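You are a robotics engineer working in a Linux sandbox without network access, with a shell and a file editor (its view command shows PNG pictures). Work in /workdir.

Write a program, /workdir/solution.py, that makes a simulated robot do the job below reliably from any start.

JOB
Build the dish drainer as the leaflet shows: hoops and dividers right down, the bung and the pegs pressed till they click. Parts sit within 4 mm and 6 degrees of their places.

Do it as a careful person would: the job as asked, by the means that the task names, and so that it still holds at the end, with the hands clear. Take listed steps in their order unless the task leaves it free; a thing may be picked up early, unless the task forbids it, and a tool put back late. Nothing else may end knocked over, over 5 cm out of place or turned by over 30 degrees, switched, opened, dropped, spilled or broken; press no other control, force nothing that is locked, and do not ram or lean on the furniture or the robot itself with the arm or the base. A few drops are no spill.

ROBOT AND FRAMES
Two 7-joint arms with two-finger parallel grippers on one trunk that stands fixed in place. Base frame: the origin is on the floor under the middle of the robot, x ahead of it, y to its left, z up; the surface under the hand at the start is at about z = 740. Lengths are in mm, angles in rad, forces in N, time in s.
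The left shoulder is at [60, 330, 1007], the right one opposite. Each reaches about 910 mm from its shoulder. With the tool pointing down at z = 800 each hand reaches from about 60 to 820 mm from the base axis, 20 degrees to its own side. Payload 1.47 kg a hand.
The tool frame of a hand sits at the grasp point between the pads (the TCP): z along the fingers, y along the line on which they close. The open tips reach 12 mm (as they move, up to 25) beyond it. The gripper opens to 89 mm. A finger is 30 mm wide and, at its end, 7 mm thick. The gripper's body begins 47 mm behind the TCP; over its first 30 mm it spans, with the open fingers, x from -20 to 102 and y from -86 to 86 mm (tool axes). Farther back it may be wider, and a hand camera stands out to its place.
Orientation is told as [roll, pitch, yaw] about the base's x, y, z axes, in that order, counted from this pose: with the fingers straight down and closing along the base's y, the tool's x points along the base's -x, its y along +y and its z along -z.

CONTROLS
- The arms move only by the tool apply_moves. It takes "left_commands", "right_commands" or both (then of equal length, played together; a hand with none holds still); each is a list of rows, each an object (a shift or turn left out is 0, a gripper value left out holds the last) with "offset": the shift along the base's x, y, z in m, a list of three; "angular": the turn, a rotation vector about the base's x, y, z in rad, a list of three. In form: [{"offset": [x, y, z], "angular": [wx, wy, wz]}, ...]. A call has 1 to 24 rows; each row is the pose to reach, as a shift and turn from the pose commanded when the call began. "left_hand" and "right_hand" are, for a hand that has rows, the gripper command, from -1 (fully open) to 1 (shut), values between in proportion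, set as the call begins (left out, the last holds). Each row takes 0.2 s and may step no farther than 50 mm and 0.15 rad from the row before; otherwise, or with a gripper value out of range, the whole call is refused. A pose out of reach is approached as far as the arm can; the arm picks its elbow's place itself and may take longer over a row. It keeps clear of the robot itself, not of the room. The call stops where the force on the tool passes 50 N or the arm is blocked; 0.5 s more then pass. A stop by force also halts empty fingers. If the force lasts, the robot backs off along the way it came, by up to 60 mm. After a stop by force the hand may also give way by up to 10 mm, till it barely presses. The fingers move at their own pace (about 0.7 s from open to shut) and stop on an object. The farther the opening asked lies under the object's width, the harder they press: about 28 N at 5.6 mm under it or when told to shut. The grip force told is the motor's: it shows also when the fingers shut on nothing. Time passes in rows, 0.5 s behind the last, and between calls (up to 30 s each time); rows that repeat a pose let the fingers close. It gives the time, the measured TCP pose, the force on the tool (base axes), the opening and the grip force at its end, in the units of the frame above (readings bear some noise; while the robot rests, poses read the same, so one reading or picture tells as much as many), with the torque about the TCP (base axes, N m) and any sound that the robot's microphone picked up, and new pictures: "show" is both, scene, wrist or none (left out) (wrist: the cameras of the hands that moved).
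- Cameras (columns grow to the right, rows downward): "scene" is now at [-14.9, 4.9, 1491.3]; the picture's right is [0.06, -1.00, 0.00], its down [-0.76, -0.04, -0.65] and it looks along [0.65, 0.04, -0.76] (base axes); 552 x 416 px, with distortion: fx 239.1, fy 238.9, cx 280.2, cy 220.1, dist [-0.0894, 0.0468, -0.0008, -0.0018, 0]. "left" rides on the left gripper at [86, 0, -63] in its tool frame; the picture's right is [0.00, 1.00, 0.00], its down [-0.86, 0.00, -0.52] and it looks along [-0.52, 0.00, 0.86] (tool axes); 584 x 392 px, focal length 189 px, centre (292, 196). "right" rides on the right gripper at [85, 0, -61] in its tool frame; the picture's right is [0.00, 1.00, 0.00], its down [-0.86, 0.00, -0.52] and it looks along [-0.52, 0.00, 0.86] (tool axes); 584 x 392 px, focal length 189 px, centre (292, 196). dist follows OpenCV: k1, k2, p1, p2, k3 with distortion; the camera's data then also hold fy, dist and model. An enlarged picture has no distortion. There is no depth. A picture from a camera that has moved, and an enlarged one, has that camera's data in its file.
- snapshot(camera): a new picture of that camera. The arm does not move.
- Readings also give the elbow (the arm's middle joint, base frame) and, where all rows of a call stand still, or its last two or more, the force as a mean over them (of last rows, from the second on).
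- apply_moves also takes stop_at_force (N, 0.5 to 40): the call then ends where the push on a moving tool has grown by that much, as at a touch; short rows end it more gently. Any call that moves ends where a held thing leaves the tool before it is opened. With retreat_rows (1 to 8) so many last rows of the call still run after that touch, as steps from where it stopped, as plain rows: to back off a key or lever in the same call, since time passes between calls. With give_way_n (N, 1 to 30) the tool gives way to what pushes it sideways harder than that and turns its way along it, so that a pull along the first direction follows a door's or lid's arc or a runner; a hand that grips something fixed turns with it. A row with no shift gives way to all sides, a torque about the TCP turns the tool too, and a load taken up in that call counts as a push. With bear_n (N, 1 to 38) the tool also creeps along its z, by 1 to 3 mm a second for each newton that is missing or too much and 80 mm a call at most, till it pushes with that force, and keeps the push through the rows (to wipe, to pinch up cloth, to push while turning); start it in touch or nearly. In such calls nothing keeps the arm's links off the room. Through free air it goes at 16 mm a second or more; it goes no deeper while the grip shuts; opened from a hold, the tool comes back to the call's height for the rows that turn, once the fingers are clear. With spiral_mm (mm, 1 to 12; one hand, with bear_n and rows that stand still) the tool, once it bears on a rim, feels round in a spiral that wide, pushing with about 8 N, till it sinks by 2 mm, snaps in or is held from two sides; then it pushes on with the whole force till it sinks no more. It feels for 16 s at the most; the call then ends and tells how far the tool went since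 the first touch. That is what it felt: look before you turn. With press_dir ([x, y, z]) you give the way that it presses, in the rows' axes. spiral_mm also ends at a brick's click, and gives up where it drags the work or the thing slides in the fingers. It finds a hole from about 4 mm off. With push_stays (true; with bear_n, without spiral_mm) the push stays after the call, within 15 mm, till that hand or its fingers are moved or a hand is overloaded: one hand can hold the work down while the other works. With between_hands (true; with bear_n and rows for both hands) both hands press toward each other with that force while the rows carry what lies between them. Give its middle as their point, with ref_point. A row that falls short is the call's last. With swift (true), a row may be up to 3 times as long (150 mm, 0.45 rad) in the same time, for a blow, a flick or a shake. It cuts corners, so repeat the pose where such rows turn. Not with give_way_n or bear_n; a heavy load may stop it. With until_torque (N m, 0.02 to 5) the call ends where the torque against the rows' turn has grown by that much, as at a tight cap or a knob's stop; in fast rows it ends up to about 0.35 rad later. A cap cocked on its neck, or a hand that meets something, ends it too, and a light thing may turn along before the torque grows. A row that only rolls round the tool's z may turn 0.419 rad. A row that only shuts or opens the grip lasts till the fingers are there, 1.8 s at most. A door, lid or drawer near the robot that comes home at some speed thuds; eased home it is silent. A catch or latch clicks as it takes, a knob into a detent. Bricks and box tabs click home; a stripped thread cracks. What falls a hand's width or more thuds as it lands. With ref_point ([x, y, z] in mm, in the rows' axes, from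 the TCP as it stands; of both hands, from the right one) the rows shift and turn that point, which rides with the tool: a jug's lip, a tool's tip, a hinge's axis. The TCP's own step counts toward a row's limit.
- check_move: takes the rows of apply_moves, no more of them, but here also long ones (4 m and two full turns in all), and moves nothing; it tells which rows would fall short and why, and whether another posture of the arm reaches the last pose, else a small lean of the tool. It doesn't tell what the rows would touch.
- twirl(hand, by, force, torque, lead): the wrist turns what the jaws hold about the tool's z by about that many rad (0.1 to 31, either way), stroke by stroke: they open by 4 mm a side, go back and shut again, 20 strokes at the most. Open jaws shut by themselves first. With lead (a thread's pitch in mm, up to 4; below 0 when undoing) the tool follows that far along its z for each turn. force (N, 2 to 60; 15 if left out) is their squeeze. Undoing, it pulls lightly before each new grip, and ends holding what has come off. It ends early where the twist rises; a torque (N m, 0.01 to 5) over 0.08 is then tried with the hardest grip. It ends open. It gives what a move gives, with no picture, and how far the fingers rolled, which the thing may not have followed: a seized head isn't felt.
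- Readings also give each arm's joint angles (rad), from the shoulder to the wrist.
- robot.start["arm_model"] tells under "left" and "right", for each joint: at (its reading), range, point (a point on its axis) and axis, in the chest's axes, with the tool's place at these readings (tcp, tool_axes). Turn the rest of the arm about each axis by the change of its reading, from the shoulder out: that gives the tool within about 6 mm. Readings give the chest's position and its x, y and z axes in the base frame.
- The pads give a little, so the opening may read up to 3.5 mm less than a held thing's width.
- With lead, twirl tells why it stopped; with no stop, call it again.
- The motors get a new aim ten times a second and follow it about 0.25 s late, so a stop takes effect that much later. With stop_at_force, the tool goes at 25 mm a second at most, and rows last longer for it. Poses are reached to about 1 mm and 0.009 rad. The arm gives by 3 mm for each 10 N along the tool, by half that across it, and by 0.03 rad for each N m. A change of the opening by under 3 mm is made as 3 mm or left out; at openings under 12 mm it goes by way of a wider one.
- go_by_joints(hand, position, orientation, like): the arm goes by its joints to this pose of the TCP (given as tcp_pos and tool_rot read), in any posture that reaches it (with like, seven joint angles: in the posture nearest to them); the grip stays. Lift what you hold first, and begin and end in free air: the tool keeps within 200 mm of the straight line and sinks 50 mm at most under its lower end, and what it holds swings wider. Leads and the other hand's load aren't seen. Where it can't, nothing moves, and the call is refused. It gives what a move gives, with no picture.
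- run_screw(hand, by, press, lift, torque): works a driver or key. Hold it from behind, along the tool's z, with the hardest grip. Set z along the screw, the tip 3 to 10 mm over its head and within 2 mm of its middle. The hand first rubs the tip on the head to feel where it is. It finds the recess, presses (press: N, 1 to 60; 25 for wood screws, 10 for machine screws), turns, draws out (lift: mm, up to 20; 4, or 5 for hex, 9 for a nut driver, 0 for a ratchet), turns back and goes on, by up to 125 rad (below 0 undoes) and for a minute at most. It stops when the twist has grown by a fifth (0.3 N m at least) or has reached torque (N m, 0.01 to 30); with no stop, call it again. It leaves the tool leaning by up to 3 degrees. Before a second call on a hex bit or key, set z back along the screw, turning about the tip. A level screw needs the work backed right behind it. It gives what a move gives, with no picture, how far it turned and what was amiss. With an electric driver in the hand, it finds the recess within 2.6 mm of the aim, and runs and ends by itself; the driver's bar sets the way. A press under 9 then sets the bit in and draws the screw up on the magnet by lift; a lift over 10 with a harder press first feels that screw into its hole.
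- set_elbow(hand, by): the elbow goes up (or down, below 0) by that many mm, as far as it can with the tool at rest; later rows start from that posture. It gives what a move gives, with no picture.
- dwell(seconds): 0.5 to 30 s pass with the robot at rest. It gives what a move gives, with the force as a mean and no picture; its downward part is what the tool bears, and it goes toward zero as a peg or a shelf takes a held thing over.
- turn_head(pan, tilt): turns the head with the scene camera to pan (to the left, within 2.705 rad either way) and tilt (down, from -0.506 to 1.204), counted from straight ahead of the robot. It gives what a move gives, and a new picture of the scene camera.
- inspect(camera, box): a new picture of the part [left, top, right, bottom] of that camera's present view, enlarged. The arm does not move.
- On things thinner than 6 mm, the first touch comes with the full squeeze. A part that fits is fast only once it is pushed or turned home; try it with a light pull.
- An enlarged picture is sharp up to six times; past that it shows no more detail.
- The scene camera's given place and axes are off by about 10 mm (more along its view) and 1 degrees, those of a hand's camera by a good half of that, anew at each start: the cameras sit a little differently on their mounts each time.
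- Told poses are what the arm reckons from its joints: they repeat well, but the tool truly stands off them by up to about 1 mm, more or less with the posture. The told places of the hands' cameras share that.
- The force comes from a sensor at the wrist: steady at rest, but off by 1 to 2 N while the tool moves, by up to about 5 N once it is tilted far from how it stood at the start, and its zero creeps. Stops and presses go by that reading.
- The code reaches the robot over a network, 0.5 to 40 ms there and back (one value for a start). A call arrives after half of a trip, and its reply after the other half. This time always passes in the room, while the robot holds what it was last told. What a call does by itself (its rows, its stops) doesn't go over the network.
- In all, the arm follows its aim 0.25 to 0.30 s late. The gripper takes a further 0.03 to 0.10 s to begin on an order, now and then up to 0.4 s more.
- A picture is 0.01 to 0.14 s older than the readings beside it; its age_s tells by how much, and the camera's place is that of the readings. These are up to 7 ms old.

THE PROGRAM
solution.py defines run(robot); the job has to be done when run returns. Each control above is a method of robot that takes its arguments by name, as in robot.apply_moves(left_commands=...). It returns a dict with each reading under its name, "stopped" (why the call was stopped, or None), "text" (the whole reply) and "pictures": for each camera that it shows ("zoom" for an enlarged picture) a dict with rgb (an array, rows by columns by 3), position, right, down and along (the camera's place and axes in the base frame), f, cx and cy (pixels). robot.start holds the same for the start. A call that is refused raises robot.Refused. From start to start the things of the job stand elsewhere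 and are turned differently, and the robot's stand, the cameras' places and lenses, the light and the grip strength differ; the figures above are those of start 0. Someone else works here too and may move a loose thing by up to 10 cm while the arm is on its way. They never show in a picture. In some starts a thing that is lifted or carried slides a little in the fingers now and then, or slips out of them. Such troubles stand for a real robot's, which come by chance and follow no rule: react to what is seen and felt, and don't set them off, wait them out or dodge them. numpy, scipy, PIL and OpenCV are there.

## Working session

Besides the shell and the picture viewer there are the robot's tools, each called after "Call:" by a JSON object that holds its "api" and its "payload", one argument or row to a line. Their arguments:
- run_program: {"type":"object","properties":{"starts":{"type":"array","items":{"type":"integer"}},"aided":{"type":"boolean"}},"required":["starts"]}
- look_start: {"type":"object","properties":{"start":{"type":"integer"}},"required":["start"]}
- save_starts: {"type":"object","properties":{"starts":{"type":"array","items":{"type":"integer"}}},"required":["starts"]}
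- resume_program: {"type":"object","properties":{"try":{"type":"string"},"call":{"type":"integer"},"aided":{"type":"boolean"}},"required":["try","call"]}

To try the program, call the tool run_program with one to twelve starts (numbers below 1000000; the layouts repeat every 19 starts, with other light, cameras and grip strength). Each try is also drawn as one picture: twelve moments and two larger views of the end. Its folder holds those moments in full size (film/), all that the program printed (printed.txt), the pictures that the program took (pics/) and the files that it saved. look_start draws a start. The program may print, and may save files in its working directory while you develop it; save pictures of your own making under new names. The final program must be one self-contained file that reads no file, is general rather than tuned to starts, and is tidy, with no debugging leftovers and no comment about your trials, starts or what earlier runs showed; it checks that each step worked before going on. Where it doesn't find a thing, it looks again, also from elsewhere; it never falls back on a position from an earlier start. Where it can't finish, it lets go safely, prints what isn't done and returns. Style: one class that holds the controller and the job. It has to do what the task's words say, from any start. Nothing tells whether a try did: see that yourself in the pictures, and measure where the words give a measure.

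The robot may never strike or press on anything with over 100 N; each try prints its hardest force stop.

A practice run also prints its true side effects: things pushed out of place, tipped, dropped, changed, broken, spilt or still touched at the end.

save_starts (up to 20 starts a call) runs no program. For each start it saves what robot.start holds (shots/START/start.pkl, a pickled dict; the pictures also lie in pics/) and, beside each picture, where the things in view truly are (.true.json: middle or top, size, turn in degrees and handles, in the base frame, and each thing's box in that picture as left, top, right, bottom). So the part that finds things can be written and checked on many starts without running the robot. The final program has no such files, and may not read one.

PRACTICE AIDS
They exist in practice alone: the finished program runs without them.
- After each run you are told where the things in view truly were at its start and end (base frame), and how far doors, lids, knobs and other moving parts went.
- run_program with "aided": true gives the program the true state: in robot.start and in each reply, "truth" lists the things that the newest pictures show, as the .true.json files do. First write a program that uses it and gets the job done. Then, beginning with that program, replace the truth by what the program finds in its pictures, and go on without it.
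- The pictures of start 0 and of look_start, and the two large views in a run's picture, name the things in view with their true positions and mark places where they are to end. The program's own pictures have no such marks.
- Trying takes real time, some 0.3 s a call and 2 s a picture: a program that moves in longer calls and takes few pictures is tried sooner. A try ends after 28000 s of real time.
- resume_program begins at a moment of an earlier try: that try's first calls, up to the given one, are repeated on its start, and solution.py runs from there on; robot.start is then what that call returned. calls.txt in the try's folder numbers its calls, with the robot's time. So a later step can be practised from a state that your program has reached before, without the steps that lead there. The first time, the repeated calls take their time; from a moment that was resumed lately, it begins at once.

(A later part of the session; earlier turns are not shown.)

View /workdir/runs/002_start1/pics/000_scene.png

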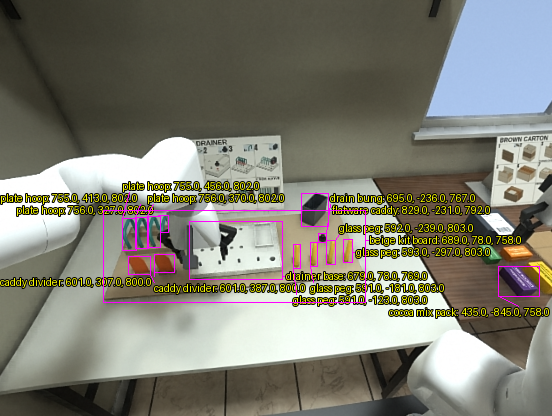

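```bash
cd /workdir; python3 -c "
import json,pickle
for s in range(19):
    T={}
    for c in ['scene','left','right']:
        for t in json.load(open(f'shots/{s}/pics/000_{c}.true.json'))['things']:
            T[(t['name'],tuple(t['centre']))]=t
    d=pickle.load(open(f'shots/{s}/start.pkl','rb'))
    print('== start',s, d['left_tcp_pos'], d['right_tcp_pos'], d['left_tool_rot'], d['right_tool_rot'], d['head pan, tilt'])
    for k in sorted(T):
        t=T[k]
        print('   ',t['name'],t['centre'],t['size'],t['yaw'],t['foot_top_z'], {a:b for a,b in t.items() if a not in ('name','centre','size','yaw','foot_top_z','box','tilt')} or '')
"
```

```text
== start 0 [376.2, 108.6, 1087.2] [436.9, -154.1, 1054.4] [0.0, 0.0, 0.0] [0.0, -0.002, 0.0] [0.058, 0.864]
    beige kit board [610.0, 103.0, 758.0] [840.0, 330.0, 36.0] -90.0 [740.0, 776.0] 
    caddy divider [524.0, 332.0, 800.0] [47.0, 4.0, 96.0] -90.0 [752.0, 848.0] 
    caddy divider [524.0, 412.0, 800.0] [47.0, 4.0, 96.0] -90.0 [752.0, 848.0] 
    drain bung [704.0, -247.0, 767.0] [30.0, 30.0, 30.0] 45.0 [752.0, 782.0] 
    drainer base [588.0, 60.0, 769.0] [300.0, 220.0, 35.0] -170.0 [752.0, 787.0] 
    flatware caddy [592.0, -233.0, 792.0] [55.0, 105.0, 80.0] 26.0 [752.0, 832.0] 
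    glass peg [511.0, -156.0, 803.0] [20.0, 20.0, 103.0] -90.0 [752.0, 855.0] 
    glass peg [511.0, -98.0, 803.0] [20.0, 20.0, 103.0] -90.0 [752.0, 855.0] 
    glass peg [512.0, -272.0, 803.0] [20.0, 20.0, 103.0] -90.0 [752.0, 855.0] 
    glass peg [512.0, -214.0, 803.0] [20.0, 20.0, 103.0] -90.0 [752.0, 855.0] 
    plate hoop [679.0, 351.0, 802.0] [12.0, 105.0, 99.0] -90.0 [752.0, 851.0] 
    plate hoop [679.0, 394.0, 802.0] [12.0, 105.0, 99.0] -90.0 [752.0, 851.0] 
    plate hoop [679.0, 437.0, 802.0] [12.0, 105.0, 99.0] -90.0 [752.0, 851.0] 
    plate hoop [679.0, 480.0, 802.0] [12.0, 105.0, 99.0] -90.0 [752.0, 851.0] 
    plate hoop [680.0, 308.0, 802.0] [12.0, 105.0, 99.0] -90.0 [752.0, 851.0] 
== start 1 [444.0, 129.2, 1009.0] [344.2, -612.1, 1094.8] [0.0, 0.0, 0.0] [0.0, 0.0, 0.0] [-0.103, 0.731]
    beige kit board [689.0, 78.0, 758.0] [840.0, 330.0, 36.0] -89.0 [740.0, 776.0] 
    caddy divider [601.0, 307.0, 800.0] [47.0, 4.0, 96.0] -89.0 [752.0, 848.0] 
    caddy divider [601.0, 387.0, 800.0] [47.0, 4.0, 96.0] -89.0 [752.0, 848.0] 
    cocoa mix pack [435.0, -845.0, 758.0] [95.0, 52.0, 36.0] 0.0 [740.0, 776.0] 
    drain bung [695.0, -236.0, 767.0] [30.0, 30.0, 30.0] 96.0 [752.0, 782.0] 
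    drainer base [679.0, 78.0, 769.0] [300.0, 220.0, 35.0] -89.0 [752.0, 787.0] 
    flatware caddy [829.0, -231.0, 792.0] [55.0, 105.0, 80.0] 49.0 [752.0, 832.0] 
    glass peg [591.0, -181.0, 803.0] [20.0, 20.0, 103.0] -89.0 [752.0, 855.0] 
    glass peg [591.0, -123.0, 803.0] [20.0, 20.0, 103.0] -89.0 [752.0, 855.0] 
    glass peg [592.0, -239.0, 803.0] [20.0, 20.0, 103.0] -89.0 [752.0, 855.0] 
    glass peg [593.0, -297.0, 803.0] [20.0, 20.0, 103.0] -89.0 [752.0, 855.0] 
    plate hoop [755.0, 413.0, 802.0] [12.0, 105.0, 99.0] -89.0 [752.0, 851.0] 
    plate hoop [755.0, 456.0, 802.0] [12.0, 105.0, 99.0] -89.0 [752.0, 851.0] 
    plate hoop [756.0, 327.0, 802.0] [12.0, 105.0, 99.0] -89.0 [752.0, 851.0] 
    plate hoop [756.0, 370.0, 802.0] [12.0, 105.0, 99.0] -89.0 [752.0, 851.0] 
    plate hoop [757.0, 284.0, 802.0] [12.0, 105.0, 99.0] -89.0 [752.0, 851.0] 
== start 2 [444.5, 128.2, 1029.4] [420.5, -193.0, 1065.7] [0.0, 0.002, 0.0] [0.0, -0.001, 0.0] [0.079, 0.859]
    beige kit board [602.0, 56.0, 758.0] [840.0, 330.0, 36.0] -91.0 [740.0, 776.0] 
    caddy divider [522.0, 288.0, 800.0] [47.0, 4.0, 96.0] -91.0 [752.0, 848.0] 
    caddy divider [524.0, 368.0, 800.0] [47.0, 4.0, 96.0] -91.0 [752.0, 848.0] 
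    drain bung [608.0, -333.0, 767.0] [30.0, 30.0, 30.0] -137.0 [752.0, 782.0] 
    drainer base [624.0, 38.0, 769.0] [300.0, 220.0, 35.0] 91.0 [752.0, 787.0] 
    flatware caddy [740.0, -246.0, 792.0] [55.0, 105.0, 80.0] -119.0 [752.0, 832.0] 
    glass peg [494.0, -315.0, 803.0] [20.0, 20.0, 103.0] -91.0 [752.0, 855.0] 
    glass peg [495.0, -257.0, 803.0] [20.0, 20.0, 103.0] -91.0 [752.0, 855.0] 
    glass peg [497.0, -199.0, 803.0] [20.0, 20.0, 103.0] -91.0 [752.0, 855.0] 
    glass peg [498.0, -141.0, 803.0] [20.0, 20.0, 103.0] -91.0 [752.0, 855.0] 
    plate hoop [676.0, 260.0, 802.0] [12.0, 105.0, 99.0] -91.0 [752.0, 851.0] 
    plate hoop [677.0, 303.0, 802.0] [12.0, 105.0, 99.0] -91.0 [752.0, 851.0] 
    plate hoop [678.0, 346.0, 802.0] [12.0, 105.0, 99.0] -91.0 [752.0, 851.0] 
    plate hoop [679.0, 389.0, 802.0] [12.0, 105.0, 99.0] -91.0 [752.0, 851.0] 
    plate hoop [680.0, 432.0, 802.0] [12.0, 105.0, 99.0] -91.0 [752.0, 851.0] 
== start 3 [442.3, 136.1, 1018.9] [418.4, -197.8, 1084.1] [0.0, 0.0, 0.0] [0.0, 0.0, 0.002] [0.056, 0.881]
    beige kit board [581.0, 40.0, 758.0] [840.0, 330.0, 36.0] -86.0 [740.0, 776.0] 
    caddy divider [475.0, 343.0, 800.0] [47.0, 4.0, 96.0] -86.0 [752.0, 848.0] 
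    caddy divider [481.0, 264.0, 800.0] [47.0, 4.0, 96.0] -86.0 [752.0, 848.0] 
    drain bung [668.0, -356.0, 767.0] [30.0, 30.0, 30.0] 169.0 [752.0, 782.0] 
    drainer base [571.0, 39.0, 769.0] [300.0, 220.0, 35.0] -86.0 [752.0, 787.0] 
    flatware caddy [749.0, -248.0, 792.0] [55.0, 105.0, 80.0] 14.0 [752.0, 832.0] 
    glass peg [495.0, -166.0, 803.0] [20.0, 20.0, 103.0] -86.0 [752.0, 855.0] 
    glass peg [499.0, -224.0, 803.0] [20.0, 20.0, 103.0] -86.0 [752.0, 855.0] 
    glass peg [503.0, -282.0, 803.0] [20.0, 20.0, 103.0] -86.0 [752.0, 855.0] 
    glass peg [507.0, -340.0, 803.0] [20.0, 20.0, 103.0] -86.0 [752.0, 855.0] 
    plate hoop [625.0, 421.0, 802.0] [12.0, 105.0, 99.0] -86.0 [752.0, 851.0] 
    plate hoop [628.0, 378.0, 802.0] [12.0, 105.0, 99.0] -86.0 [752.0, 851.0] 
    plate hoop [631.0, 335.0, 802.0] [12.0, 105.0, 99.0] -86.0 [752.0, 851.0] 
    plate hoop [634.0, 292.0, 802.0] [12.0, 105.0, 99.0] -86.0 [752.0, 851.0] 
    plate hoop [637.0, 249.0, 802.0] [12.0, 105.0, 99.0] -86.0 [752.0, 851.0] 
== start 4 [381.9, 85.0, 1065.0] [394.3, -243.4, 1052.5] [-0.003, 0.0, 0.005] [0.0, 0.0, -0.002] [-0.012, 0.869]
    beige kit board [587.0, 16.0, 758.0] [840.0, 330.0, 36.0] -91.0 [740.0, 776.0] 
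    caddy divider [504.0, 247.0, 800.0] [47.0, 4.0, 96.0] -91.0 [752.0, 848.0] 
    caddy divider [505.0, 327.0, 800.0] [47.0, 4.0, 96.0] -91.0 [752.0, 848.0] 
    drain bung [584.0, -394.0, 767.0] [30.0, 30.0, 30.0] 77.0 [752.0, 782.0] 
    drainer base [577.0, 16.0, 769.0] [300.0, 220.0, 35.0] -91.0 [752.0, 787.0] 
    flatware caddy [714.0, -330.0, 792.0] [55.0, 105.0, 80.0] 95.0 [752.0, 832.0] 
    glass peg [483.0, -357.0, 803.0] [20.0, 20.0, 103.0] -91.0 [752.0, 855.0] 
    glass peg [484.0, -299.0, 803.0] [20.0, 20.0, 103.0] -91.0 [752.0, 855.0] 
    glass peg [484.0, -241.0, 803.0] [20.0, 20.0, 103.0] -91.0 [752.0, 855.0] 
    glass peg [485.0, -183.0, 803.0] [20.0, 20.0, 103.0] -91.0 [752.0, 855.0] 
    plate hoop [659.0, 220.0, 802.0] [12.0, 105.0, 99.0] -91.0 [752.0, 851.0] 
    plate hoop [659.0, 263.0, 802.0] [12.0, 105.0, 99.0] -91.0 [752.0, 851.0] 
    plate hoop [660.0, 306.0, 802.0] [12.0, 105.0, 99.0] -91.0 [752.0, 851.0] 
    plate hoop [660.0, 349.0, 802.0] [12.0, 105.0, 99.0] -91.0 [752.0, 851.0] 
    plate hoop [661.0, 392.0, 802.0] [12.0, 105.0, 99.0] -91.0 [752.0, 851.0] 
== start 5 [374.5, 114.4, 1090.0] [402.8, -228.1, 1106.4] [0.0, 0.0, 0.0] [0.0, -0.003, 0.0] [0.084, 0.874]
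    beige kit board [588.0, 43.0, 758.0] [840.0, 330.0, 36.0] -90.0 [740.0, 776.0] 
    caddy divider [504.0, 273.0, 800.0] [47.0, 4.0, 96.0] -90.0 [752.0, 848.0] 
    caddy divider [504.0, 353.0, 800.0] [47.0, 4.0, 96.0] -90.0 [752.0, 848.0] 
    drain bung [594.0, -293.0, 767.0] [30.0, 30.0, 30.0] -66.0 [752.0, 782.0] 
    drainer base [628.0, 53.0, 769.0] [300.0, 220.0, 35.0] 81.0 [752.0, 787.0] 
    flatware caddy [696.0, -190.0, 792.0] [55.0, 105.0, 80.0] -63.0 [752.0, 832.0] 
    glass peg [487.0, -330.0, 803.0] [20.0, 20.0, 103.0] -90.0 [752.0, 855.0] 
    glass peg [487.0, -272.0, 803.0] [20.0, 20.0, 103.0] -90.0 [752.0, 855.0] 
    glass peg [487.0, -214.0, 803.0] [20.0, 20.0, 103.0] -90.0 [752.0, 855.0] 
    glass peg [487.0, -156.0, 803.0] [20.0, 20.0, 103.0] -90.0 [752.0, 855.0] 
    plate hoop [659.0, 248.0, 802.0] [12.0, 105.0, 99.0] -90.0 [752.0, 851.0] 
    plate hoop [659.0, 291.0, 802.0] [12.0, 105.0, 99.0] -90.0 [752.0, 851.0] 
    plate hoop [659.0, 334.0, 802.0] [12.0, 105.0, 99.0] -90.0 [752.0, 851.0] 
    plate hoop [659.0, 377.0, 802.0] [12.0, 105.0, 99.0] -90.0 [752.0, 851.0] 
    plate hoop [659.0, 420.0, 802.0] [12.0, 105.0, 99.0] -90.0 [752.0, 851.0] 
== start 6 [440.3, 142.3, 1049.5] [411.8, -212.8, 1056.2] [0.0, 0.0, 0.002] [-0.001, -0.002, -0.002] [0.087, 0.812]
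    beige kit board [660.0, 105.0, 758.0] [840.0, 330.0, 36.0] -90.0 [740.0, 776.0] 
    caddy divider [575.0, 335.0, 800.0] [47.0, 4.0, 96.0] -90.0 [752.0, 848.0] 
    caddy divider [575.0, 415.0, 800.0] [47.0, 4.0, 96.0] -90.0 [752.0, 848.0] 
    drain bung [685.0, -212.0, 767.0] [30.0, 30.0, 30.0] 50.0 [752.0, 782.0] 
    drainer base [650.0, 105.0, 769.0] [300.0, 220.0, 35.0] -90.0 [752.0, 787.0] 
    flatware caddy [715.0, -338.0, 789.0] [55.0, 105.0, 80.0] -28.0 [740.0, 837.0] 
    glass peg [560.0, -269.0, 803.0] [20.0, 20.0, 103.0] -90.0 [752.0, 855.0] 
    glass peg [560.0, -211.0, 803.0] [20.0, 20.0, 103.0] -90.0 [752.0, 855.0] 
    glass peg [560.0, -153.0, 803.0] [20.0, 20.0, 103.0] -90.0 [752.0, 855.0] 
    glass peg [560.0, -95.0, 803.0] [20.0, 20.0, 103.0] -90.0 [752.0, 855.0] 
    plate hoop [730.0, 310.0, 802.0] [12.0, 105.0, 99.0] -90.0 [752.0, 851.0] 
    plate hoop [730.0, 353.0, 802.0] [12.0, 105.0, 99.0] -90.0 [752.0, 851.0] 
    plate hoop [730.0, 396.0, 802.0] [12.0, 105.0, 99.0] -90.0 [752.0, 851.0] 
    plate hoop [730.0, 439.0, 802.0] [12.0, 105.0, 99.0] -90.0 [752.0, 851.0] 
    plate hoop [730.0, 482.0, 802.0] [12.0, 105.0, 99.0] -90.0 [752.0, 851.0] 
== start 7 [448.7, 112.9, 1020.8] [475.5, -333.5, 1019.0] [0.0, 0.0, 0.002] [0.0, 0.0, 0.0] [-0.07, 0.831]
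    beige kit board [683.0, -10.0, 758.0] [840.0, 330.0, 36.0] -92.0 [740.0, 776.0] 
    caddy divider [606.0, 223.0, 800.0] [47.0, 4.0, 96.0] -92.0 [752.0, 848.0] 
    caddy divider [609.0, 303.0, 800.0] [47.0, 4.0, 96.0] -92.0 [752.0, 848.0] 
    drain bung [741.0, -344.0, 767.0] [30.0, 30.0, 30.0] -79.0 [752.0, 782.0] 
    drainer base [673.0, -9.0, 769.0] [300.0, 220.0, 35.0] -92.0 [752.0, 787.0] 
    flatware caddy [676.0, -274.0, 792.0] [55.0, 105.0, 80.0] 97.0 [752.0, 832.0] 
    glass peg [569.0, -380.0, 803.0] [20.0, 20.0, 103.0] -92.0 [752.0, 855.0] 
    glass peg [571.0, -322.0, 803.0] [20.0, 20.0, 103.0] -92.0 [752.0, 855.0] 
    glass peg [573.0, -264.0, 803.0] [20.0, 20.0, 103.0] -92.0 [752.0, 855.0] 
    glass peg [575.0, -206.0, 803.0] [20.0, 20.0, 103.0] -92.0 [752.0, 855.0] 
    plate hoop [760.0, 192.0, 802.0] [12.0, 105.0, 99.0] -92.0 [752.0, 851.0] 
    plate hoop [762.0, 235.0, 802.0] [12.0, 105.0, 99.0] -92.0 [752.0, 851.0] 
    plate hoop [763.0, 278.0, 802.0] [12.0, 105.0, 99.0] -92.0 [752.0, 851.0] 
    plate hoop [765.0, 321.0, 802.0] [12.0, 105.0, 99.0] -92.0 [752.0, 851.0] 
    plate hoop [767.0, 364.0, 802.0] [12.0, 105.0, 99.0] -92.0 [752.0, 851.0] 
== start 8 [391.0, 26.3, 1097.2] [410.7, -274.8, 1074.5] [0.0, 0.0, 0.002] [0.0, 0.002, -0.002] [-0.124, 0.871]
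    beige kit board [598.0, -27.0, 758.0] [840.0, 330.0, 36.0] -91.0 [740.0, 776.0] 
    caddy divider [517.0, 204.0, 800.0] [47.0, 4.0, 96.0] -91.0 [752.0, 848.0] 
    caddy divider [518.0, 284.0, 800.0] [47.0, 4.0, 96.0] -91.0 [752.0, 848.0] 
    drain bung [614.0, -337.0, 767.0] [30.0, 30.0, 30.0] 70.0 [752.0, 782.0] 
    drainer base [631.0, -46.0, 769.0] [300.0, 220.0, 35.0] 93.0 [752.0, 787.0] 
    flatware caddy [636.0, -474.0, 788.0] [55.0, 105.0, 80.0] 36.0 [740.0, 837.0] 
    glass peg [492.0, -400.0, 803.0] [20.0, 20.0, 103.0] -91.0 [752.0, 855.0] 
    glass peg [493.0, -342.0, 803.0] [20.0, 20.0, 103.0] -91.0 [752.0, 855.0] 
    glass peg [494.0, -284.0, 803.0] [20.0, 20.0, 103.0] -91.0 [752.0, 855.0] 
    glass peg [494.0, -226.0, 803.0] [20.0, 20.0, 103.0] -91.0 [752.0, 855.0] 
    plate hoop [671.0, 176.0, 802.0] [12.0, 105.0, 99.0] -91.0 [752.0, 851.0] 
    plate hoop [672.0, 219.0, 802.0] [12.0, 105.0, 99.0] -91.0 [752.0, 851.0] 
    plate hoop [673.0, 262.0, 802.0] [12.0, 105.0, 99.0] -91.0 [752.0, 851.0] 
    plate hoop [673.0, 305.0, 802.0] [12.0, 105.0, 99.0] -91.0 [752.0, 851.0] 
    plate hoop [674.0, 348.0, 802.0] [12.0, 105.0, 99.0] -91.0 [752.0, 851.0] 
== start 9 [435.1, 157.3, 1041.3] [415.5, -203.8, 1089.7] [0.0, -0.002, 0.0] [0.0, 0.0, 0.0] [-0.023, 0.719]
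    beige kit board [585.0, 49.0, 758.0] [840.0, 330.0, 36.0] -91.0 [740.0, 776.0] 
    caddy divider [504.0, 280.0, 800.0] [47.0, 4.0, 96.0] -91.0 [752.0, 848.0] 
    caddy divider [505.0, 360.0, 800.0] [47.0, 4.0, 96.0] -91.0 [752.0, 848.0] 
    drain bung [623.0, -343.0, 767.0] [30.0, 30.0, 30.0] -39.0 [752.0, 782.0] 
    drainer base [575.0, 49.0, 769.0] [300.0, 220.0, 35.0] -91.0 [752.0, 787.0] 
    flatware caddy [582.0, -215.0, 792.0] [55.0, 105.0, 80.0] -40.0 [752.0, 832.0] 
    glass peg [478.0, -324.0, 803.0] [20.0, 20.0, 103.0] -91.0 [752.0, 855.0] 
    glass peg [479.0, -266.0, 803.0] [20.0, 20.0, 103.0] -91.0 [752.0, 855.0] 
    glass peg [480.0, -208.0, 803.0] [20.0, 20.0, 103.0] -91.0 [752.0, 855.0] 
    glass peg [481.0, -150.0, 803.0] [20.0, 20.0, 103.0] -91.0 [752.0, 855.0] 
    plate hoop [658.0, 252.0, 802.0] [12.0, 105.0, 99.0] -91.0 [752.0, 851.0] 
    plate hoop [659.0, 295.0, 802.0] [12.0, 105.0, 99.0] -91.0 [752.0, 851.0] 
    plate hoop [660.0, 338.0, 802.0] [12.0, 105.0, 99.0] -91.0 [752.0, 851.0] 
    plate hoop [660.0, 381.0, 802.0] [12.0, 105.0, 99.0] -91.0 [752.0, 851.0] 
    plate hoop [661.0, 424.0, 802.0] [12.0, 105.0, 99.0] -91.0 [752.0, 851.0] 
== start 10 [425.7, 181.4, 1063.7] [352.7, -170.3, 1096.5] [0.0, 0.0, 0.0] [0.002, -0.002, 0.0] [0.079, 0.852]
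    beige kit board [598.0, 105.0, 758.0] [840.0, 330.0, 36.0] -90.0 [740.0, 776.0] 
    caddy divider [512.0, 415.0, 800.0] [47.0, 4.0, 96.0] -90.0 [752.0, 848.0] 
    caddy divider [513.0, 335.0, 800.0] [47.0, 4.0, 96.0] -90.0 [752.0, 848.0] 
    drain bung [659.0, -289.0, 767.0] [30.0, 30.0, 30.0] -177.0 [752.0, 782.0] 
    drainer base [588.0, 105.0, 769.0] [300.0, 220.0, 35.0] -90.0 [752.0, 787.0] 
    flatware caddy [705.0, -145.0, 792.0] [55.0, 105.0, 80.0] 104.0 [752.0, 832.0] 
    glass peg [499.0, -153.0, 803.0] [20.0, 20.0, 103.0] -90.0 [752.0, 855.0] 
    glass peg [499.0, -95.0, 803.0] [20.0, 20.0, 103.0] -90.0 [752.0, 855.0] 
    glass peg [500.0, -269.0, 803.0] [20.0, 20.0, 103.0] -90.0 [752.0, 855.0] 
    glass peg [500.0, -211.0, 803.0] [20.0, 20.0, 103.0] -90.0 [752.0, 855.0] 
    plate hoop [667.0, 439.0, 802.0] [12.0, 105.0, 99.0] -90.0 [752.0, 851.0] 
    plate hoop [667.0, 482.0, 802.0] [12.0, 105.0, 99.0] -90.0 [752.0, 851.0] 
    plate hoop [668.0, 310.0, 802.0] [12.0, 105.0, 99.0] -90.0 [752.0, 851.0] 
    plate hoop [668.0, 353.0, 802.0] [12.0, 105.0, 99.0] -90.0 [752.0, 851.0] 
    plate hoop [668.0, 396.0, 802.0] [12.0, 105.0, 99.0] -90.0 [752.0, 851.0] 
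== start 11 [323.2, 631.9, 1004.4] [447.0, -117.8, 1052.9] [0.0, 0.0, 0.002] [0.0, 0.0, 0.002] [0.192, 0.827]
    caddy divider [575.0, 385.0, 800.0] [47.0, 4.0, 96.0] -90.0 [752.0, 848.0] 
    caddy divider [575.0, 465.0, 800.0] [47.0, 4.0, 96.0] -90.0 [752.0, 848.0] 
    drain bung [627.0, -204.0, 767.0] [30.0, 30.0, 30.0] 84.0 [752.0, 782.0] 
    drainer base [650.0, 155.0, 769.0] [300.0, 220.0, 35.0] -90.0 [752.0, 787.0] 
    flatware caddy [703.0, -93.0, 792.0] [55.0, 105.0, 80.0] -43.0 [752.0, 832.0] 
    glass peg [560.0, -219.0, 803.0] [20.0, 20.0, 103.0] -90.0 [752.0, 855.0] 
    glass peg [560.0, -161.0, 803.0] [20.0, 20.0, 103.0] -90.0 [752.0, 855.0] 
    glass peg [560.0, -103.0, 803.0] [20.0, 20.0, 103.0] -90.0 [752.0, 855.0] 
    glass peg [560.0, -45.0, 803.0] [20.0, 20.0, 103.0] -90.0 [752.0, 855.0] 
    plate hoop [730.0, 360.0, 802.0] [12.0, 105.0, 99.0] -90.0 [752.0, 851.0] 
    plate hoop [730.0, 403.0, 802.0] [12.0, 105.0, 99.0] -90.0 [752.0, 851.0] 
    plate hoop [730.0, 446.0, 802.0] [12.0, 105.0, 99.0] -90.0 [752.0, 851.0] 
    plate hoop [730.0, 489.0, 802.0] [12.0, 105.0, 99.0] -90.0 [752.0, 851.0] 
    plate hoop [730.0, 532.0, 802.0] [12.0, 105.0, 99.0] -90.0 [752.0, 851.0] 
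== start 12 [517.8, 81.8, 1050.4] [417.5, -337.5, 1012.1] [0.0, 0.0, 0.0] [0.0, -0.002, 0.0] [-0.14, 0.885]
    beige kit board [605.0, -31.0, 758.0] [840.0, 330.0, 36.0] -90.0 [740.0, 776.0] 
    caddy divider [518.0, 278.0, 800.0] [47.0, 4.0, 96.0] -90.0 [752.0, 848.0] 
    caddy divider [519.0, 198.0, 800.0] [47.0, 4.0, 96.0] -90.0 [752.0, 848.0] 
    drain bung [684.0, -312.0, 767.0] [30.0, 30.0, 30.0] -43.0 [752.0, 782.0] 
    drainer base [574.0, -36.0, 769.0] [300.0, 220.0, 35.0] 87.0 [752.0, 787.0] 
    flatware caddy [609.0, -474.0, 789.0] [55.0, 105.0, 80.0] -46.0 [740.0, 838.0] 
    glass peg [505.0, -232.0, 803.0] [20.0, 20.0, 103.0] -90.0 [752.0, 855.0] 
    glass peg [506.0, -406.0, 803.0] [20.0, 20.0, 103.0] -90.0 [752.0, 855.0] 
    glass peg [506.0, -348.0, 803.0] [20.0, 20.0, 103.0] -90.0 [752.0, 855.0] 
    glass peg [506.0, -290.0, 803.0] [20.0, 20.0, 103.0] -90.0 [752.0, 855.0] 
    plate hoop [673.0, 260.0, 802.0] [12.0, 105.0, 99.0] -90.0 [752.0, 851.0] 
    plate hoop [673.0, 303.0, 802.0] [12.0, 105.0, 99.0] -90.0 [752.0, 851.0] 
    plate hoop [673.0, 346.0, 802.0] [12.0, 105.0, 99.0] -90.0 [752.0, 851.0] 
    plate hoop [674.0, 174.0, 802.0] [12.0, 105.0, 99.0] -90.0 [752.0, 851.0] 
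    plate hoop [674.0, 217.0, 802.0] [12.0, 105.0, 99.0] -90.0 [752.0, 851.0] 
== start 13 [369.7, 130.6, 1091.0] [425.7, -183.1, 1003.7] [-0.005, -0.005, 0.002] [0.0, 0.0, 0.002] [-0.065, 0.724]
    beige kit board [586.0, 68.0, 758.0] [840.0, 330.0, 36.0] -91.0 [740.0, 776.0] 
    caddy divider [506.0, 300.0, 800.0] [47.0, 4.0, 96.0] -91.0 [752.0, 848.0] 
    caddy divider [508.0, 380.0, 800.0] [47.0, 4.0, 96.0] -91.0 [752.0, 848.0] 
    drain bung [615.0, -234.0, 767.0] [30.0, 30.0, 30.0] 37.0 [752.0, 782.0] 
    drainer base [594.0, 66.0, 769.0] [300.0, 220.0, 35.0] -106.0 [752.0, 787.0] 
    flatware caddy [718.0, -233.0, 792.0] [55.0, 105.0, 80.0] -72.0 [752.0, 832.0] 
    glass peg [478.0, -304.0, 803.0] [20.0, 20.0, 103.0] -91.0 [752.0, 855.0] 
    glass peg [479.0, -246.0, 803.0] [20.0, 20.0, 103.0] -91.0 [752.0, 855.0] 
    glass peg [480.0, -188.0, 803.0] [20.0, 20.0, 103.0] -91.0 [752.0, 855.0] 
    glass peg [482.0, -130.0, 803.0] [20.0, 20.0, 103.0] -91.0 [752.0, 855.0] 
    plate hoop [661.0, 271.0, 802.0] [12.0, 105.0, 99.0] -91.0 [752.0, 851.0] 
    plate hoop [662.0, 314.0, 802.0] [12.0, 105.0, 99.0] -91.0 [752.0, 851.0] 
    plate hoop [663.0, 357.0, 802.0] [12.0, 105.0, 99.0] -91.0 [752.0, 851.0] 
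    plate hoop [664.0, 400.0, 802.0] [12.0, 105.0, 99.0] -91.0 [752.0, 851.0] 
    plate hoop [665.0, 443.0, 802.0] [12.0, 105.0, 99.0] -91.0 [752.0, 851.0] 
== start 14 [452.8, 95.7, 1018.7] [444.1, -361.5, 999.3] [0.0, 0.0, 0.0] [0.0, 0.0, 0.002] [0.014, 0.75]
    beige kit board [590.0, -52.0, 758.0] [840.0, 330.0, 36.0] -92.0 [740.0, 776.0] 
    caddy divider [515.0, 182.0, 800.0] [47.0, 4.0, 96.0] -92.0 [752.0, 848.0] 
    caddy divider [518.0, 262.0, 800.0] [47.0, 4.0, 96.0] -92.0 [752.0, 848.0] 
    drain bung [605.0, -460.0, 767.0] [30.0, 30.0, 30.0] -44.0 [752.0, 782.0] 
    drainer base [580.0, -51.0, 769.0] [300.0, 220.0, 35.0] -92.0 [752.0, 787.0] 
    flatware caddy [716.0, -405.0, 792.0] [55.0, 105.0, 80.0] 9.0 [752.0, 832.0] 
    glass peg [475.0, -421.0, 803.0] [20.0, 20.0, 103.0] -92.0 [752.0, 855.0] 
    glass peg [477.0, -363.0, 803.0] [20.0, 20.0, 103.0] -92.0 [752.0, 855.0] 
    glass peg [479.0, -305.0, 803.0] [20.0, 20.0, 103.0] -92.0 [752.0, 855.0] 
    glass peg [482.0, -247.0, 803.0] [20.0, 20.0, 103.0] -92.0 [752.0, 855.0] 
    plate hoop [668.0, 150.0, 802.0] [12.0, 105.0, 99.0] -92.0 [752.0, 851.0] 
    plate hoop [670.0, 193.0, 802.0] [12.0, 105.0, 99.0] -92.0 [752.0, 851.0] 
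    plate hoop [672.0, 236.0, 802.0] [12.0, 105.0, 99.0] -92.0 [752.0, 851.0] 
    plate hoop [674.0, 279.0, 802.0] [12.0, 105.0, 99.0] -92.0 [752.0, 851.0] 
    plate hoop [676.0, 322.0, 802.0] [12.0, 105.0, 99.0] -92.0 [752.0, 851.0] 
== start 15 [443.9, 130.4, 1030.0] [482.0, -325.9, 1009.1] [0.0, 0.0, 0.002] [0.0, 0.0, 0.0] [0.03, 0.867]
    beige kit board [592.0, 0.0, 758.0] [840.0, 330.0, 36.0] -90.0 [740.0, 776.0] 
    caddy divider [507.0, 230.0, 800.0] [47.0, 4.0, 96.0] -90.0 [752.0, 848.0] 
    caddy divider [507.0, 310.0, 800.0] [47.0, 4.0, 96.0] -90.0 [752.0, 848.0] 
    drain bung [638.0, -317.0, 767.0] [30.0, 30.0, 30.0] -170.0 [752.0, 782.0] 
    drainer base [582.0, 0.0, 769.0] [300.0, 220.0, 35.0] -90.0 [752.0, 787.0] 
    flatware caddy [741.0, -307.0, 792.0] [55.0, 105.0, 80.0] -76.0 [752.0, 832.0] 
    glass peg [491.0, -374.0, 803.0] [20.0, 20.0, 103.0] -90.0 [752.0, 855.0] 
    glass peg [491.0, -316.0, 803.0] [20.0, 20.0, 103.0] -90.0 [752.0, 855.0] 
    glass peg [491.0, -258.0, 803.0] [20.0, 20.0, 103.0] -90.0 [752.0, 855.0] 
    glass peg [492.0, -200.0, 803.0] [20.0, 20.0, 103.0] -90.0 [752.0, 855.0] 
    plate hoop [662.0, 205.0, 802.0] [12.0, 105.0, 99.0] -90.0 [752.0, 851.0] 
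    plate hoop [662.0, 248.0, 802.0] [12.0, 105.0, 99.0] -90.0 [752.0, 851.0] 
    plate hoop [662.0, 291.0, 802.0] [12.0, 105.0, 99.0] -90.0 [752.0, 851.0] 
    plate hoop [662.0, 334.0, 802.0] [12.0, 105.0, 99.0] -90.0 [752.0, 851.0] 
    plate hoop [662.0, 377.0, 802.0] [12.0, 105.0, 99.0] -90.0 [752.0, 851.0] 
== start 16 [374.0, 115.9, 1067.4] [342.8, -190.4, 1106.5] [0.0, 0.0, 0.0] [0.002, 0.0, 0.0] [0.005, 0.876]
    beige kit board [610.0, 55.0, 758.0] [840.0, 330.0, 36.0] -90.0 [740.0, 776.0] 
    caddy divider [525.0, 285.0, 800.0] [47.0, 4.0, 96.0] -90.0 [752.0, 848.0] 
    caddy divider [525.0, 365.0, 800.0] [47.0, 4.0, 96.0] -90.0 [752.0, 848.0] 
    drain bung [591.0, -230.0, 767.0] [30.0, 30.0, 30.0] -152.0 [752.0, 782.0] 
    drainer base [575.0, 45.0, 769.0] [300.0, 220.0, 35.0] 178.0 [752.0, 787.0] 
    flatware caddy [719.0, -200.0, 792.0] [55.0, 105.0, 80.0] 131.0 [752.0, 832.0] 
    glass peg [510.0, -319.0, 803.0] [20.0, 20.0, 103.0] -90.0 [752.0, 855.0] 
    glass peg [510.0, -261.0, 803.0] [20.0, 20.0, 103.0] -90.0 [752.0, 855.0] 
    glass peg [510.0, -203.0, 803.0] [20.0, 20.0, 103.0] -90.0 [752.0, 855.0] 
    glass peg [510.0, -145.0, 803.0] [20.0, 20.0, 103.0] -90.0 [752.0, 855.0] 
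    plate hoop [680.0, 260.0, 802.0] [12.0, 105.0, 99.0] -90.0 [752.0, 851.0] 
    plate hoop [680.0, 303.0, 802.0] [12.0, 105.0, 99.0] -90.0 [752.0, 851.0] 
    plate hoop [680.0, 346.0, 802.0] [12.0, 105.0, 99.0] -90.0 [752.0, 851.0] 
    plate hoop [680.0, 389.0, 802.0] [12.0, 105.0, 99.0] -90.0 [752.0, 851.0] 
    plate hoop [680.0, 432.0, 802.0] [12.0, 105.0, 99.0] -90.0 [752.0, 851.0] 
== start 17 [328.9, 627.2, 1081.7] [452.1, -98.6, 1009.1] [0.0, 0.0, 0.0] [0.0, 0.0, 0.0] [0.225, 0.744]
    beige kit board [606.0, 171.0, 758.0] [840.0, 330.0, 36.0] -90.0 [740.0, 776.0] 
    caddy divider [523.0, 402.0, 800.0] [47.0, 4.0, 96.0] -90.0 [752.0, 848.0] 
    caddy divider [523.0, 482.0, 800.0] [47.0, 4.0, 96.0] -90.0 [752.0, 848.0] 
    drain bung [602.0, -155.0, 767.0] [30.0, 30.0, 30.0] -122.0 [752.0, 782.0] 
    drainer base [596.0, 171.0, 769.0] [300.0, 220.0, 35.0] -90.0 [752.0, 787.0] 
    flatware caddy [675.0, -276.0, 788.0] [55.0, 105.0, 80.0] -151.0 [740.0, 837.0] 
    glass peg [504.0, -202.0, 803.0] [20.0, 20.0, 103.0] -90.0 [752.0, 855.0] 
    glass peg [504.0, -144.0, 803.0] [20.0, 20.0, 103.0] -90.0 [752.0, 855.0] 
    glass peg [505.0, -86.0, 803.0] [20.0, 20.0, 103.0] -90.0 [752.0, 855.0] 
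    glass peg [505.0, -28.0, 803.0] [20.0, 20.0, 103.0] -90.0 [752.0, 855.0] 
    plate hoop [678.0, 376.0, 802.0] [12.0, 105.0, 99.0] -90.0 [752.0, 851.0] 
    plate hoop [678.0, 419.0, 802.0] [12.0, 105.0, 99.0] -90.0 [752.0, 851.0] 
    plate hoop [678.0, 462.0, 802.0] [12.0, 105.0, 99.0] -90.0 [752.0, 851.0] 
    plate hoop [679.0, 505.0, 802.0] [12.0, 105.0, 99.0] -90.0 [752.0, 851.0] 
    plate hoop [679.0, 548.0, 802.0] [12.0, 105.0, 99.0] -90.0 [752.0, 851.0] 
== start 18 [454.1, 89.8, 1033.5] [412.9, -209.7, 1035.3] [0.0, 0.0, 0.002] [0.0, 0.0, -0.002] [0.108, 0.887]
    beige kit board [612.0, 55.0, 758.0] [840.0, 330.0, 36.0] -90.0 [740.0, 776.0] 
    caddy divider [527.0, 284.0, 800.0] [47.0, 4.0, 96.0] -90.0 [752.0, 848.0] 
    caddy divider [527.0, 364.0, 800.0] [47.0, 4.0, 96.0] -90.0 [752.0, 848.0] 
    drain bung [663.0, -285.0, 767.0] [30.0, 30.0, 30.0] -90.0 [752.0, 782.0] 
    drainer base [576.0, 15.0, 769.0] [300.0, 220.0, 35.0] 171.0 [752.0, 787.0] 
    flatware caddy [586.0, -283.0, 792.0] [55.0, 105.0, 80.0] -17.0 [752.0, 832.0] 
    glass peg [513.0, -320.0, 803.0] [20.0, 20.0, 103.0] -90.0 [752.0, 855.0] 
    glass peg [513.0, -262.0, 803.0] [20.0, 20.0, 103.0] -90.0 [752.0, 855.0] 
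    glass peg [513.0, -204.0, 803.0] [20.0, 20.0, 103.0] -90.0 [752.0, 855.0] 
    glass peg [513.0, -146.0, 803.0] [20.0, 20.0, 103.0] -90.0 [752.0, 855.0] 
    plate hoop [682.0, 260.0, 802.0] [12.0, 105.0, 99.0] -90.0 [752.0, 851.0] 
    plate hoop [682.0, 303.0, 802.0] [12.0, 105.0, 99.0] -90.0 [752.0, 851.0] 
    plate hoop [682.0, 346.0, 802.0] [12.0, 105.0, 99.0] -90.0 [752.0, 851.0] 
    plate hoop [682.0, 389.0, 802.0] [12.0, 105.0, 99.0] -90.0 [752.0, 851.0] 
    plate hoop [682.0, 432.0, 802.0] [12.0, 105.0, 99.0] -90.0 [752.0, 851.0] 
```

```bash
cd /workdir; mkdir -p dev; cat > solution.py <<'EOF'
import numpy as np, pickle
from scipy.spatial.transform import Rotation as Rot
def run(robot):
    r = robot.start
    def go(hand, p):
        nonlocal r
        c = np.array(r[hand+'_tcp_pos'])
        d = np.array(p)-c
        n = int(np.ceil(np.linalg.norm(d)/40))+1
        rows=[{'offset':list(d*(i+1)/n/1000)} for i in range(n)]
        r = robot.apply_moves(**{hand+'_commands':rows})
        print(r['text'])
    go('left',[300,560,1080]); go('right',[300,-560,1080])
    r=robot.snapshot(camera='scene')
    print(r.keys())
    for box in ([240,110,332,180],[230,185,330,265],[150,180,230,250],[305,190,395,260]):
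        r=robot.inspect(camera='scene',box=box)
        print(r['text'])
EOF
```

```text
(no output)
```

Call:
{"api": "run_program", "payload": {
  "starts": [0],
  "aided": true
}}

```text
start 0: the program ran to its end; ended at 8 s after 7 calls; force stops 0; side effects: none; picture: runs/003_start0/film.png
truly, at the start (base frame, mm): drainer base middle [588.0, 60.0, 769.0], turned -170.0 degrees; plate hoop middle [680.0, 308.0, 802.0], turned -90.0 degrees; plate hoop middle [679.0, 351.0, 802.0], turned -90.0 degrees; plate hoop middle [679.0, 394.0, 802.0], turned -90.0 degrees; plate hoop middle [679.0, 437.0, 802.0], turned -90.0 degrees; plate hoop middle [679.0, 480.0, 802.0], turned -90.0 degrees; flatware caddy middle [592.0, -233.0, 792.0], turned 26.0 degrees; caddy divider middle [524.0, 332.0, 800.0], turned -90.0 degrees; caddy divider middle [524.0, 412.0, 800.0], turned -90.0 degrees; glass peg middle [511.0, -98.0, 803.0], turned -90.0 degrees; glass peg middle [511.0, -156.0, 803.0], turned -90.0 degrees; glass peg middle [512.0, -214.0, 803.0], turned -90.0 degrees; glass peg middle [512.0, -272.0, 803.0], turned -90.0 degrees; drain bung middle [704.0, -247.0, 767.0], turned 45.0 degrees; beige kit board middle [610.0, 103.0, 758.0], turned -90.0 degrees
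truly, at the end (base frame, mm): drainer base middle [588.0, 60.0, 769.0], turned -170.0 degrees; plate hoop middle [680.0, 308.0, 802.0], turned -90.0 degrees; plate hoop middle [679.0, 351.0, 802.0], turned -90.0 degrees; plate hoop middle [679.0, 394.0, 802.0], turned -90.0 degrees; plate hoop middle [679.0, 437.0, 802.0], turned -90.0 degrees; plate hoop middle [679.0, 480.0, 802.0], turned -90.0 degrees; flatware caddy middle [592.0, -233.0, 792.0], turned 26.0 degrees; caddy divider middle [524.0, 332.0, 800.0], turned -90.0 degrees; caddy divider middle [524.0, 412.0, 800.0], turned -90.0 degrees; glass peg middle [511.0, -98.0, 803.0], turned -90.0 degrees; glass peg middle [511.0, -156.0, 803.0], turned -90.0 degrees; glass peg middle [512.0, -214.0, 803.0], turned -90.0 degrees; glass peg middle [512.0, -272.0, 803.0], turned -90.0 degrees; drain bung middle [704.0, -247.0, 767.0], turned 45.0 degrees; cocoa mix pack middle [335.0, -795.0, 758.0], turned 0.0 degrees; hand soap pack middle [455.0, -775.0, 755.0], turned 0.0 degrees
time_s: 4.0
left_tcp_pos: [300.6, 559.3, 1080.1]
left_tool_rot: [0.0, 0.0, 0.0]
left_wrist_force: [0.1, 0.0, 0.1]
left_wrist_torque: [0.0, 0.01, 0.0]
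left_finger_gap: 89.0
left_gripper_force: 0.0
left_joint angles: [0.969, -1.279, -0.785, 2.077, -0.862, 2.04, -2.939]
left_elbow: [-62.0, 574.1, 1126.9]
right_tcp_pos: [436.8, -154.3, 1054.3]
right_tool_rot: [0.0, -0.002, 0.0]
right_wrist_force: [-0.3, 0.0, -0.2]
right_wrist_torque: [0.0, -0.05, 0.0]
right_finger_gap: 89.0
right_gripper_force: 0.1
right_joint angles: [1.504, -0.384, -0.897, 2.011, -0.304, 1.386, -2.44]
right_elbow: [95.8, -412.0, 1291.1]
left joints allow a turn about the tool's z of: [0.524, -6.283]
chest position: [-0.0, 0.0, 1007.1]
chest axes: [[1.0, 0.0, 0.0], [0.0, 1.0, 0.0], [0.0, 0.0, 1.0]]
head pan, tilt: [0.058, 0.864]
time_s: 7.7
left_tcp_pos: [300.5, 559.3, 1080.1]
left_tool_rot: [0.0, 0.0, 0.0]
left_wrist_force: [0.1, -0.3, 0.1]
left_wrist_torque: [0.04, 0.02, 0.0]
left_finger_gap: 89.0
left_gripper_force: 0.1
left_joint angles: [0.969, -1.279, -0.785, 2.077, -0.862, 2.04, -2.939]
left_elbow: [-61.9, 573.1, 1127.1]
right_tcp_pos: [299.8, -559.6, 1080.0]
right_tool_rot: [0.0, -0.002, 0.0]
right_wrist_force: [-0.4, 0.3, 0.1]
right_wrist_torque: [-0.04, -0.06, 0.0]
right_finger_gap: 89.0
right_gripper_force: 0.1
right_joint angles: [0.956, -1.274, -0.785, 2.08, -0.859, 2.032, -2.948]
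right_elbow: [-64.9, -571.1, 1128.2]
right joints allow a turn about the tool's z of: [6.283, -0.524]
chest position: [-0.0, 0.0, 1007.1]
chest axes: [[1.0, 0.0, 0.0], [0.0, 1.0, 0.0], [0.0, 0.0, 1.0]]
head pan, tilt: [0.058, 0.864]
dict_keys(['stopped', 'text', 'taken', 'truth', 'pictures'])
5.78 times; it has an f, cx and cy of its own
5.17 times; it has an f, cx and cy of its own
5.82 times; it has an f, cx and cy of its own
5.83 times; it has an f, cx and cy of its own
```

```bash
cd /workdir; ls -R runs/003_start0; cat runs/003_start0/calls.txt
```

```text
runs/003_start0:
calls.txt
film
film.png
pics
printed.txt
solution.py

runs/003_start0/film:
00_0s.png
01_0s.png
02_8s.png
03_8s.png
04_8s.png
05_8s.png
06_8s.png
07_8s.png
08_8s.png
09_8s.png
10_8s.png
11_8s.png

runs/003_start0/pics:
000_left.json
000_left.png
000_right.json
000_right.png
000_scene.json
000_scene.png
004_scene.json
004_scene.png
005_zoom.json
005_zoom.png
006_zoom.json
006_zoom.png
007_zoom.json
007_zoom.png
008_zoom.json
008_zoom.png
1 4.0 s apply_moves
2 7.7 s apply_moves
3 7.7 s snapshot
4 7.8 s inspect
5 7.8 s inspect
6 7.8 s inspect
7 7.8 s inspect
```

View /workdir/runs/003_start0/film.png

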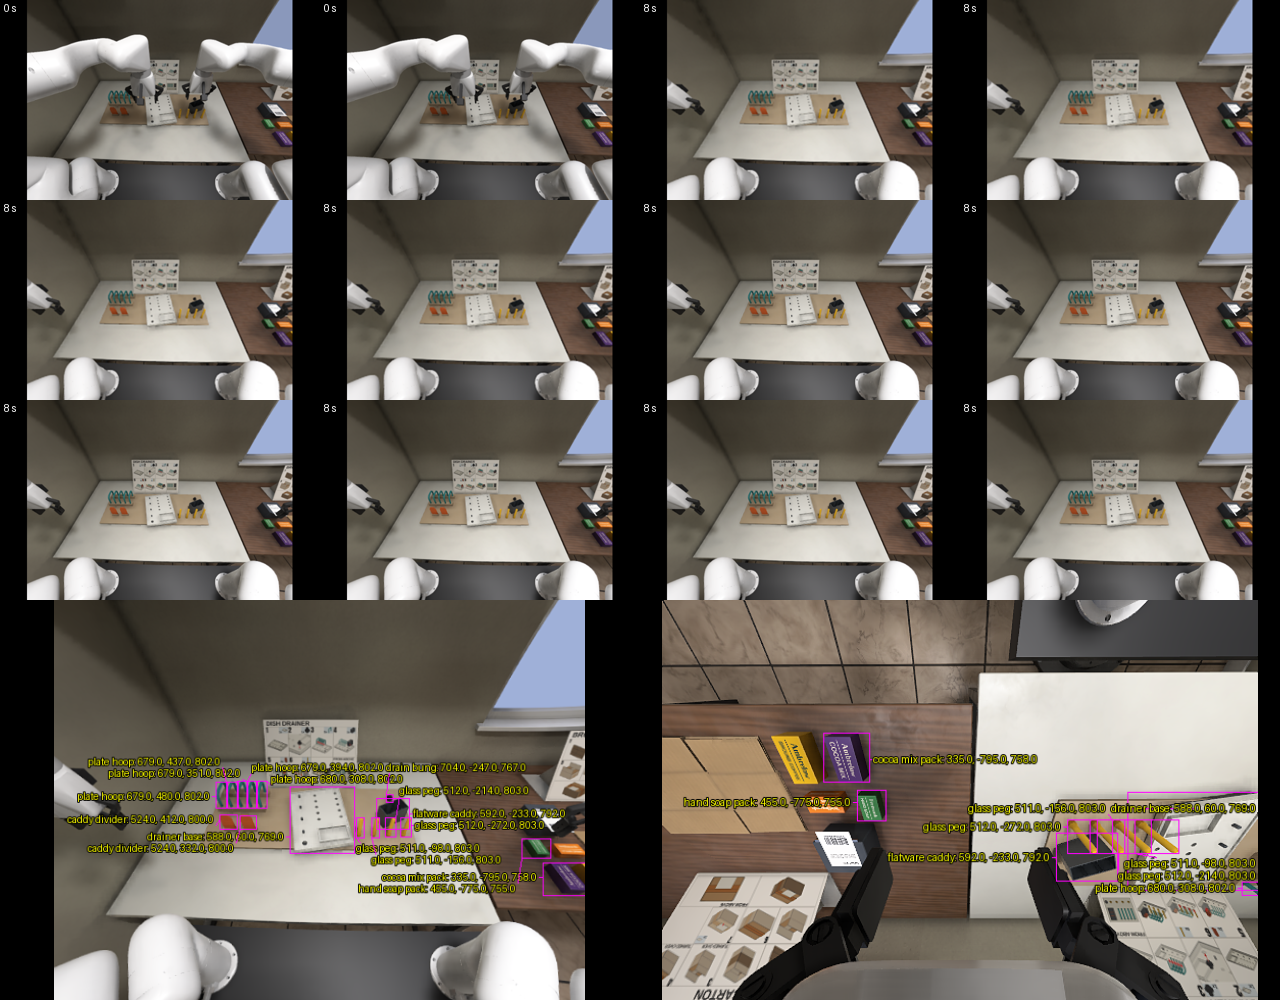

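View /workdir/runs/003_start0/pics/005_zoom.png

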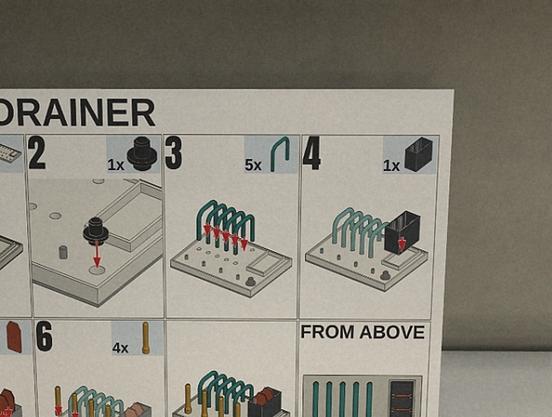

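View /workdir/runs/003_start0/pics/006_zoom.png

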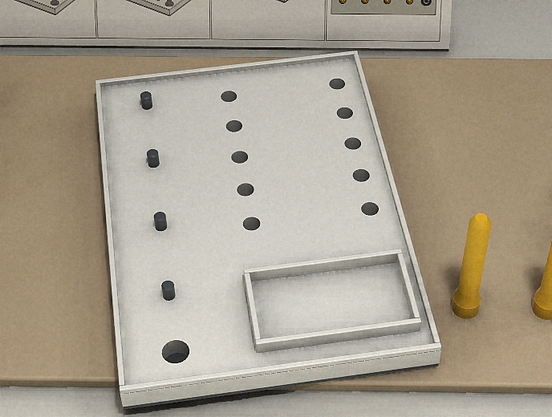

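View /workdir/runs/003_start0/pics/007_zoom.png

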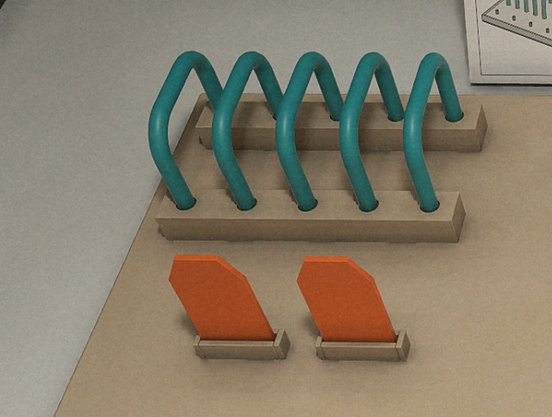

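View /workdir/runs/003_start0/pics/008_zoom.png

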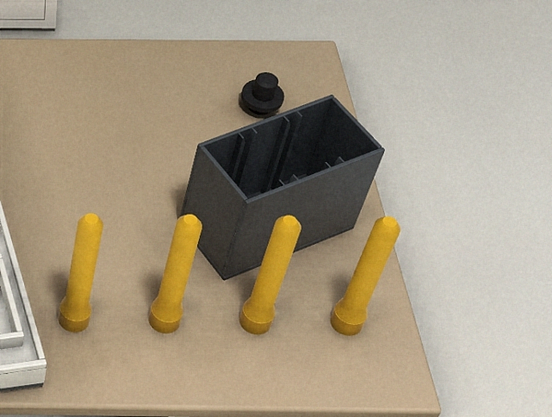

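```bash
cd /workdir; cat > solution.py <<'EOF'
import numpy as np, pickle
from scipy.spatial.transform import Rotation as Rot
def run(robot):
    r = robot.start
    def go(hand, p, rot=(0,0,0)):
        nonlocal r
        c = np.array(r[hand+'_tcp_pos'])
        R0=Rot.from_euler('xyz',r[hand+'_tool_rot']); R1=Rot.from_euler('xyz',rot)
        w=(R1*R0.inv()).as_rotvec()
        d = np.array(p)-c
        n = int(max(np.ceil(np.linalg.norm(d)/40),np.ceil(np.linalg.norm(w)/0.12)))+1
        rows=[{'offset':list(d*(i+1)/n/1000),'angular':list(w*(i+1)/n)} for i in range(n)]
        r = robot.apply_moves(**{hand+'_commands':rows})
        print(r['text'])
    go('left',[300,560,1080]); go('right',[300,-560,1080])
    for box in ([215,122,320,200],):
        z=robot.inspect(camera='scene',box=box)
    go('left',[600,100,1000],(0,-0.35,0))
    z=robot.snapshot(camera='left')
    for box in ([170,160,420,330],[170,160,300,250],[280,160,420,250],[170,230,300,330],[280,230,420,330]):
        z=robot.inspect(camera='left',box=box)
    go('left',[640,60,950],(0,0.5,0))
    z=robot.snapshot(camera='left')
    go('left',[640,400,980],(0,0.0,0))
    z=robot.snapshot(camera='left')
    go('right',[620,-230,960],(0,0.0,0))
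    z=robot.snapshot(camera='right')
EOF
```

```text
(no output)
```

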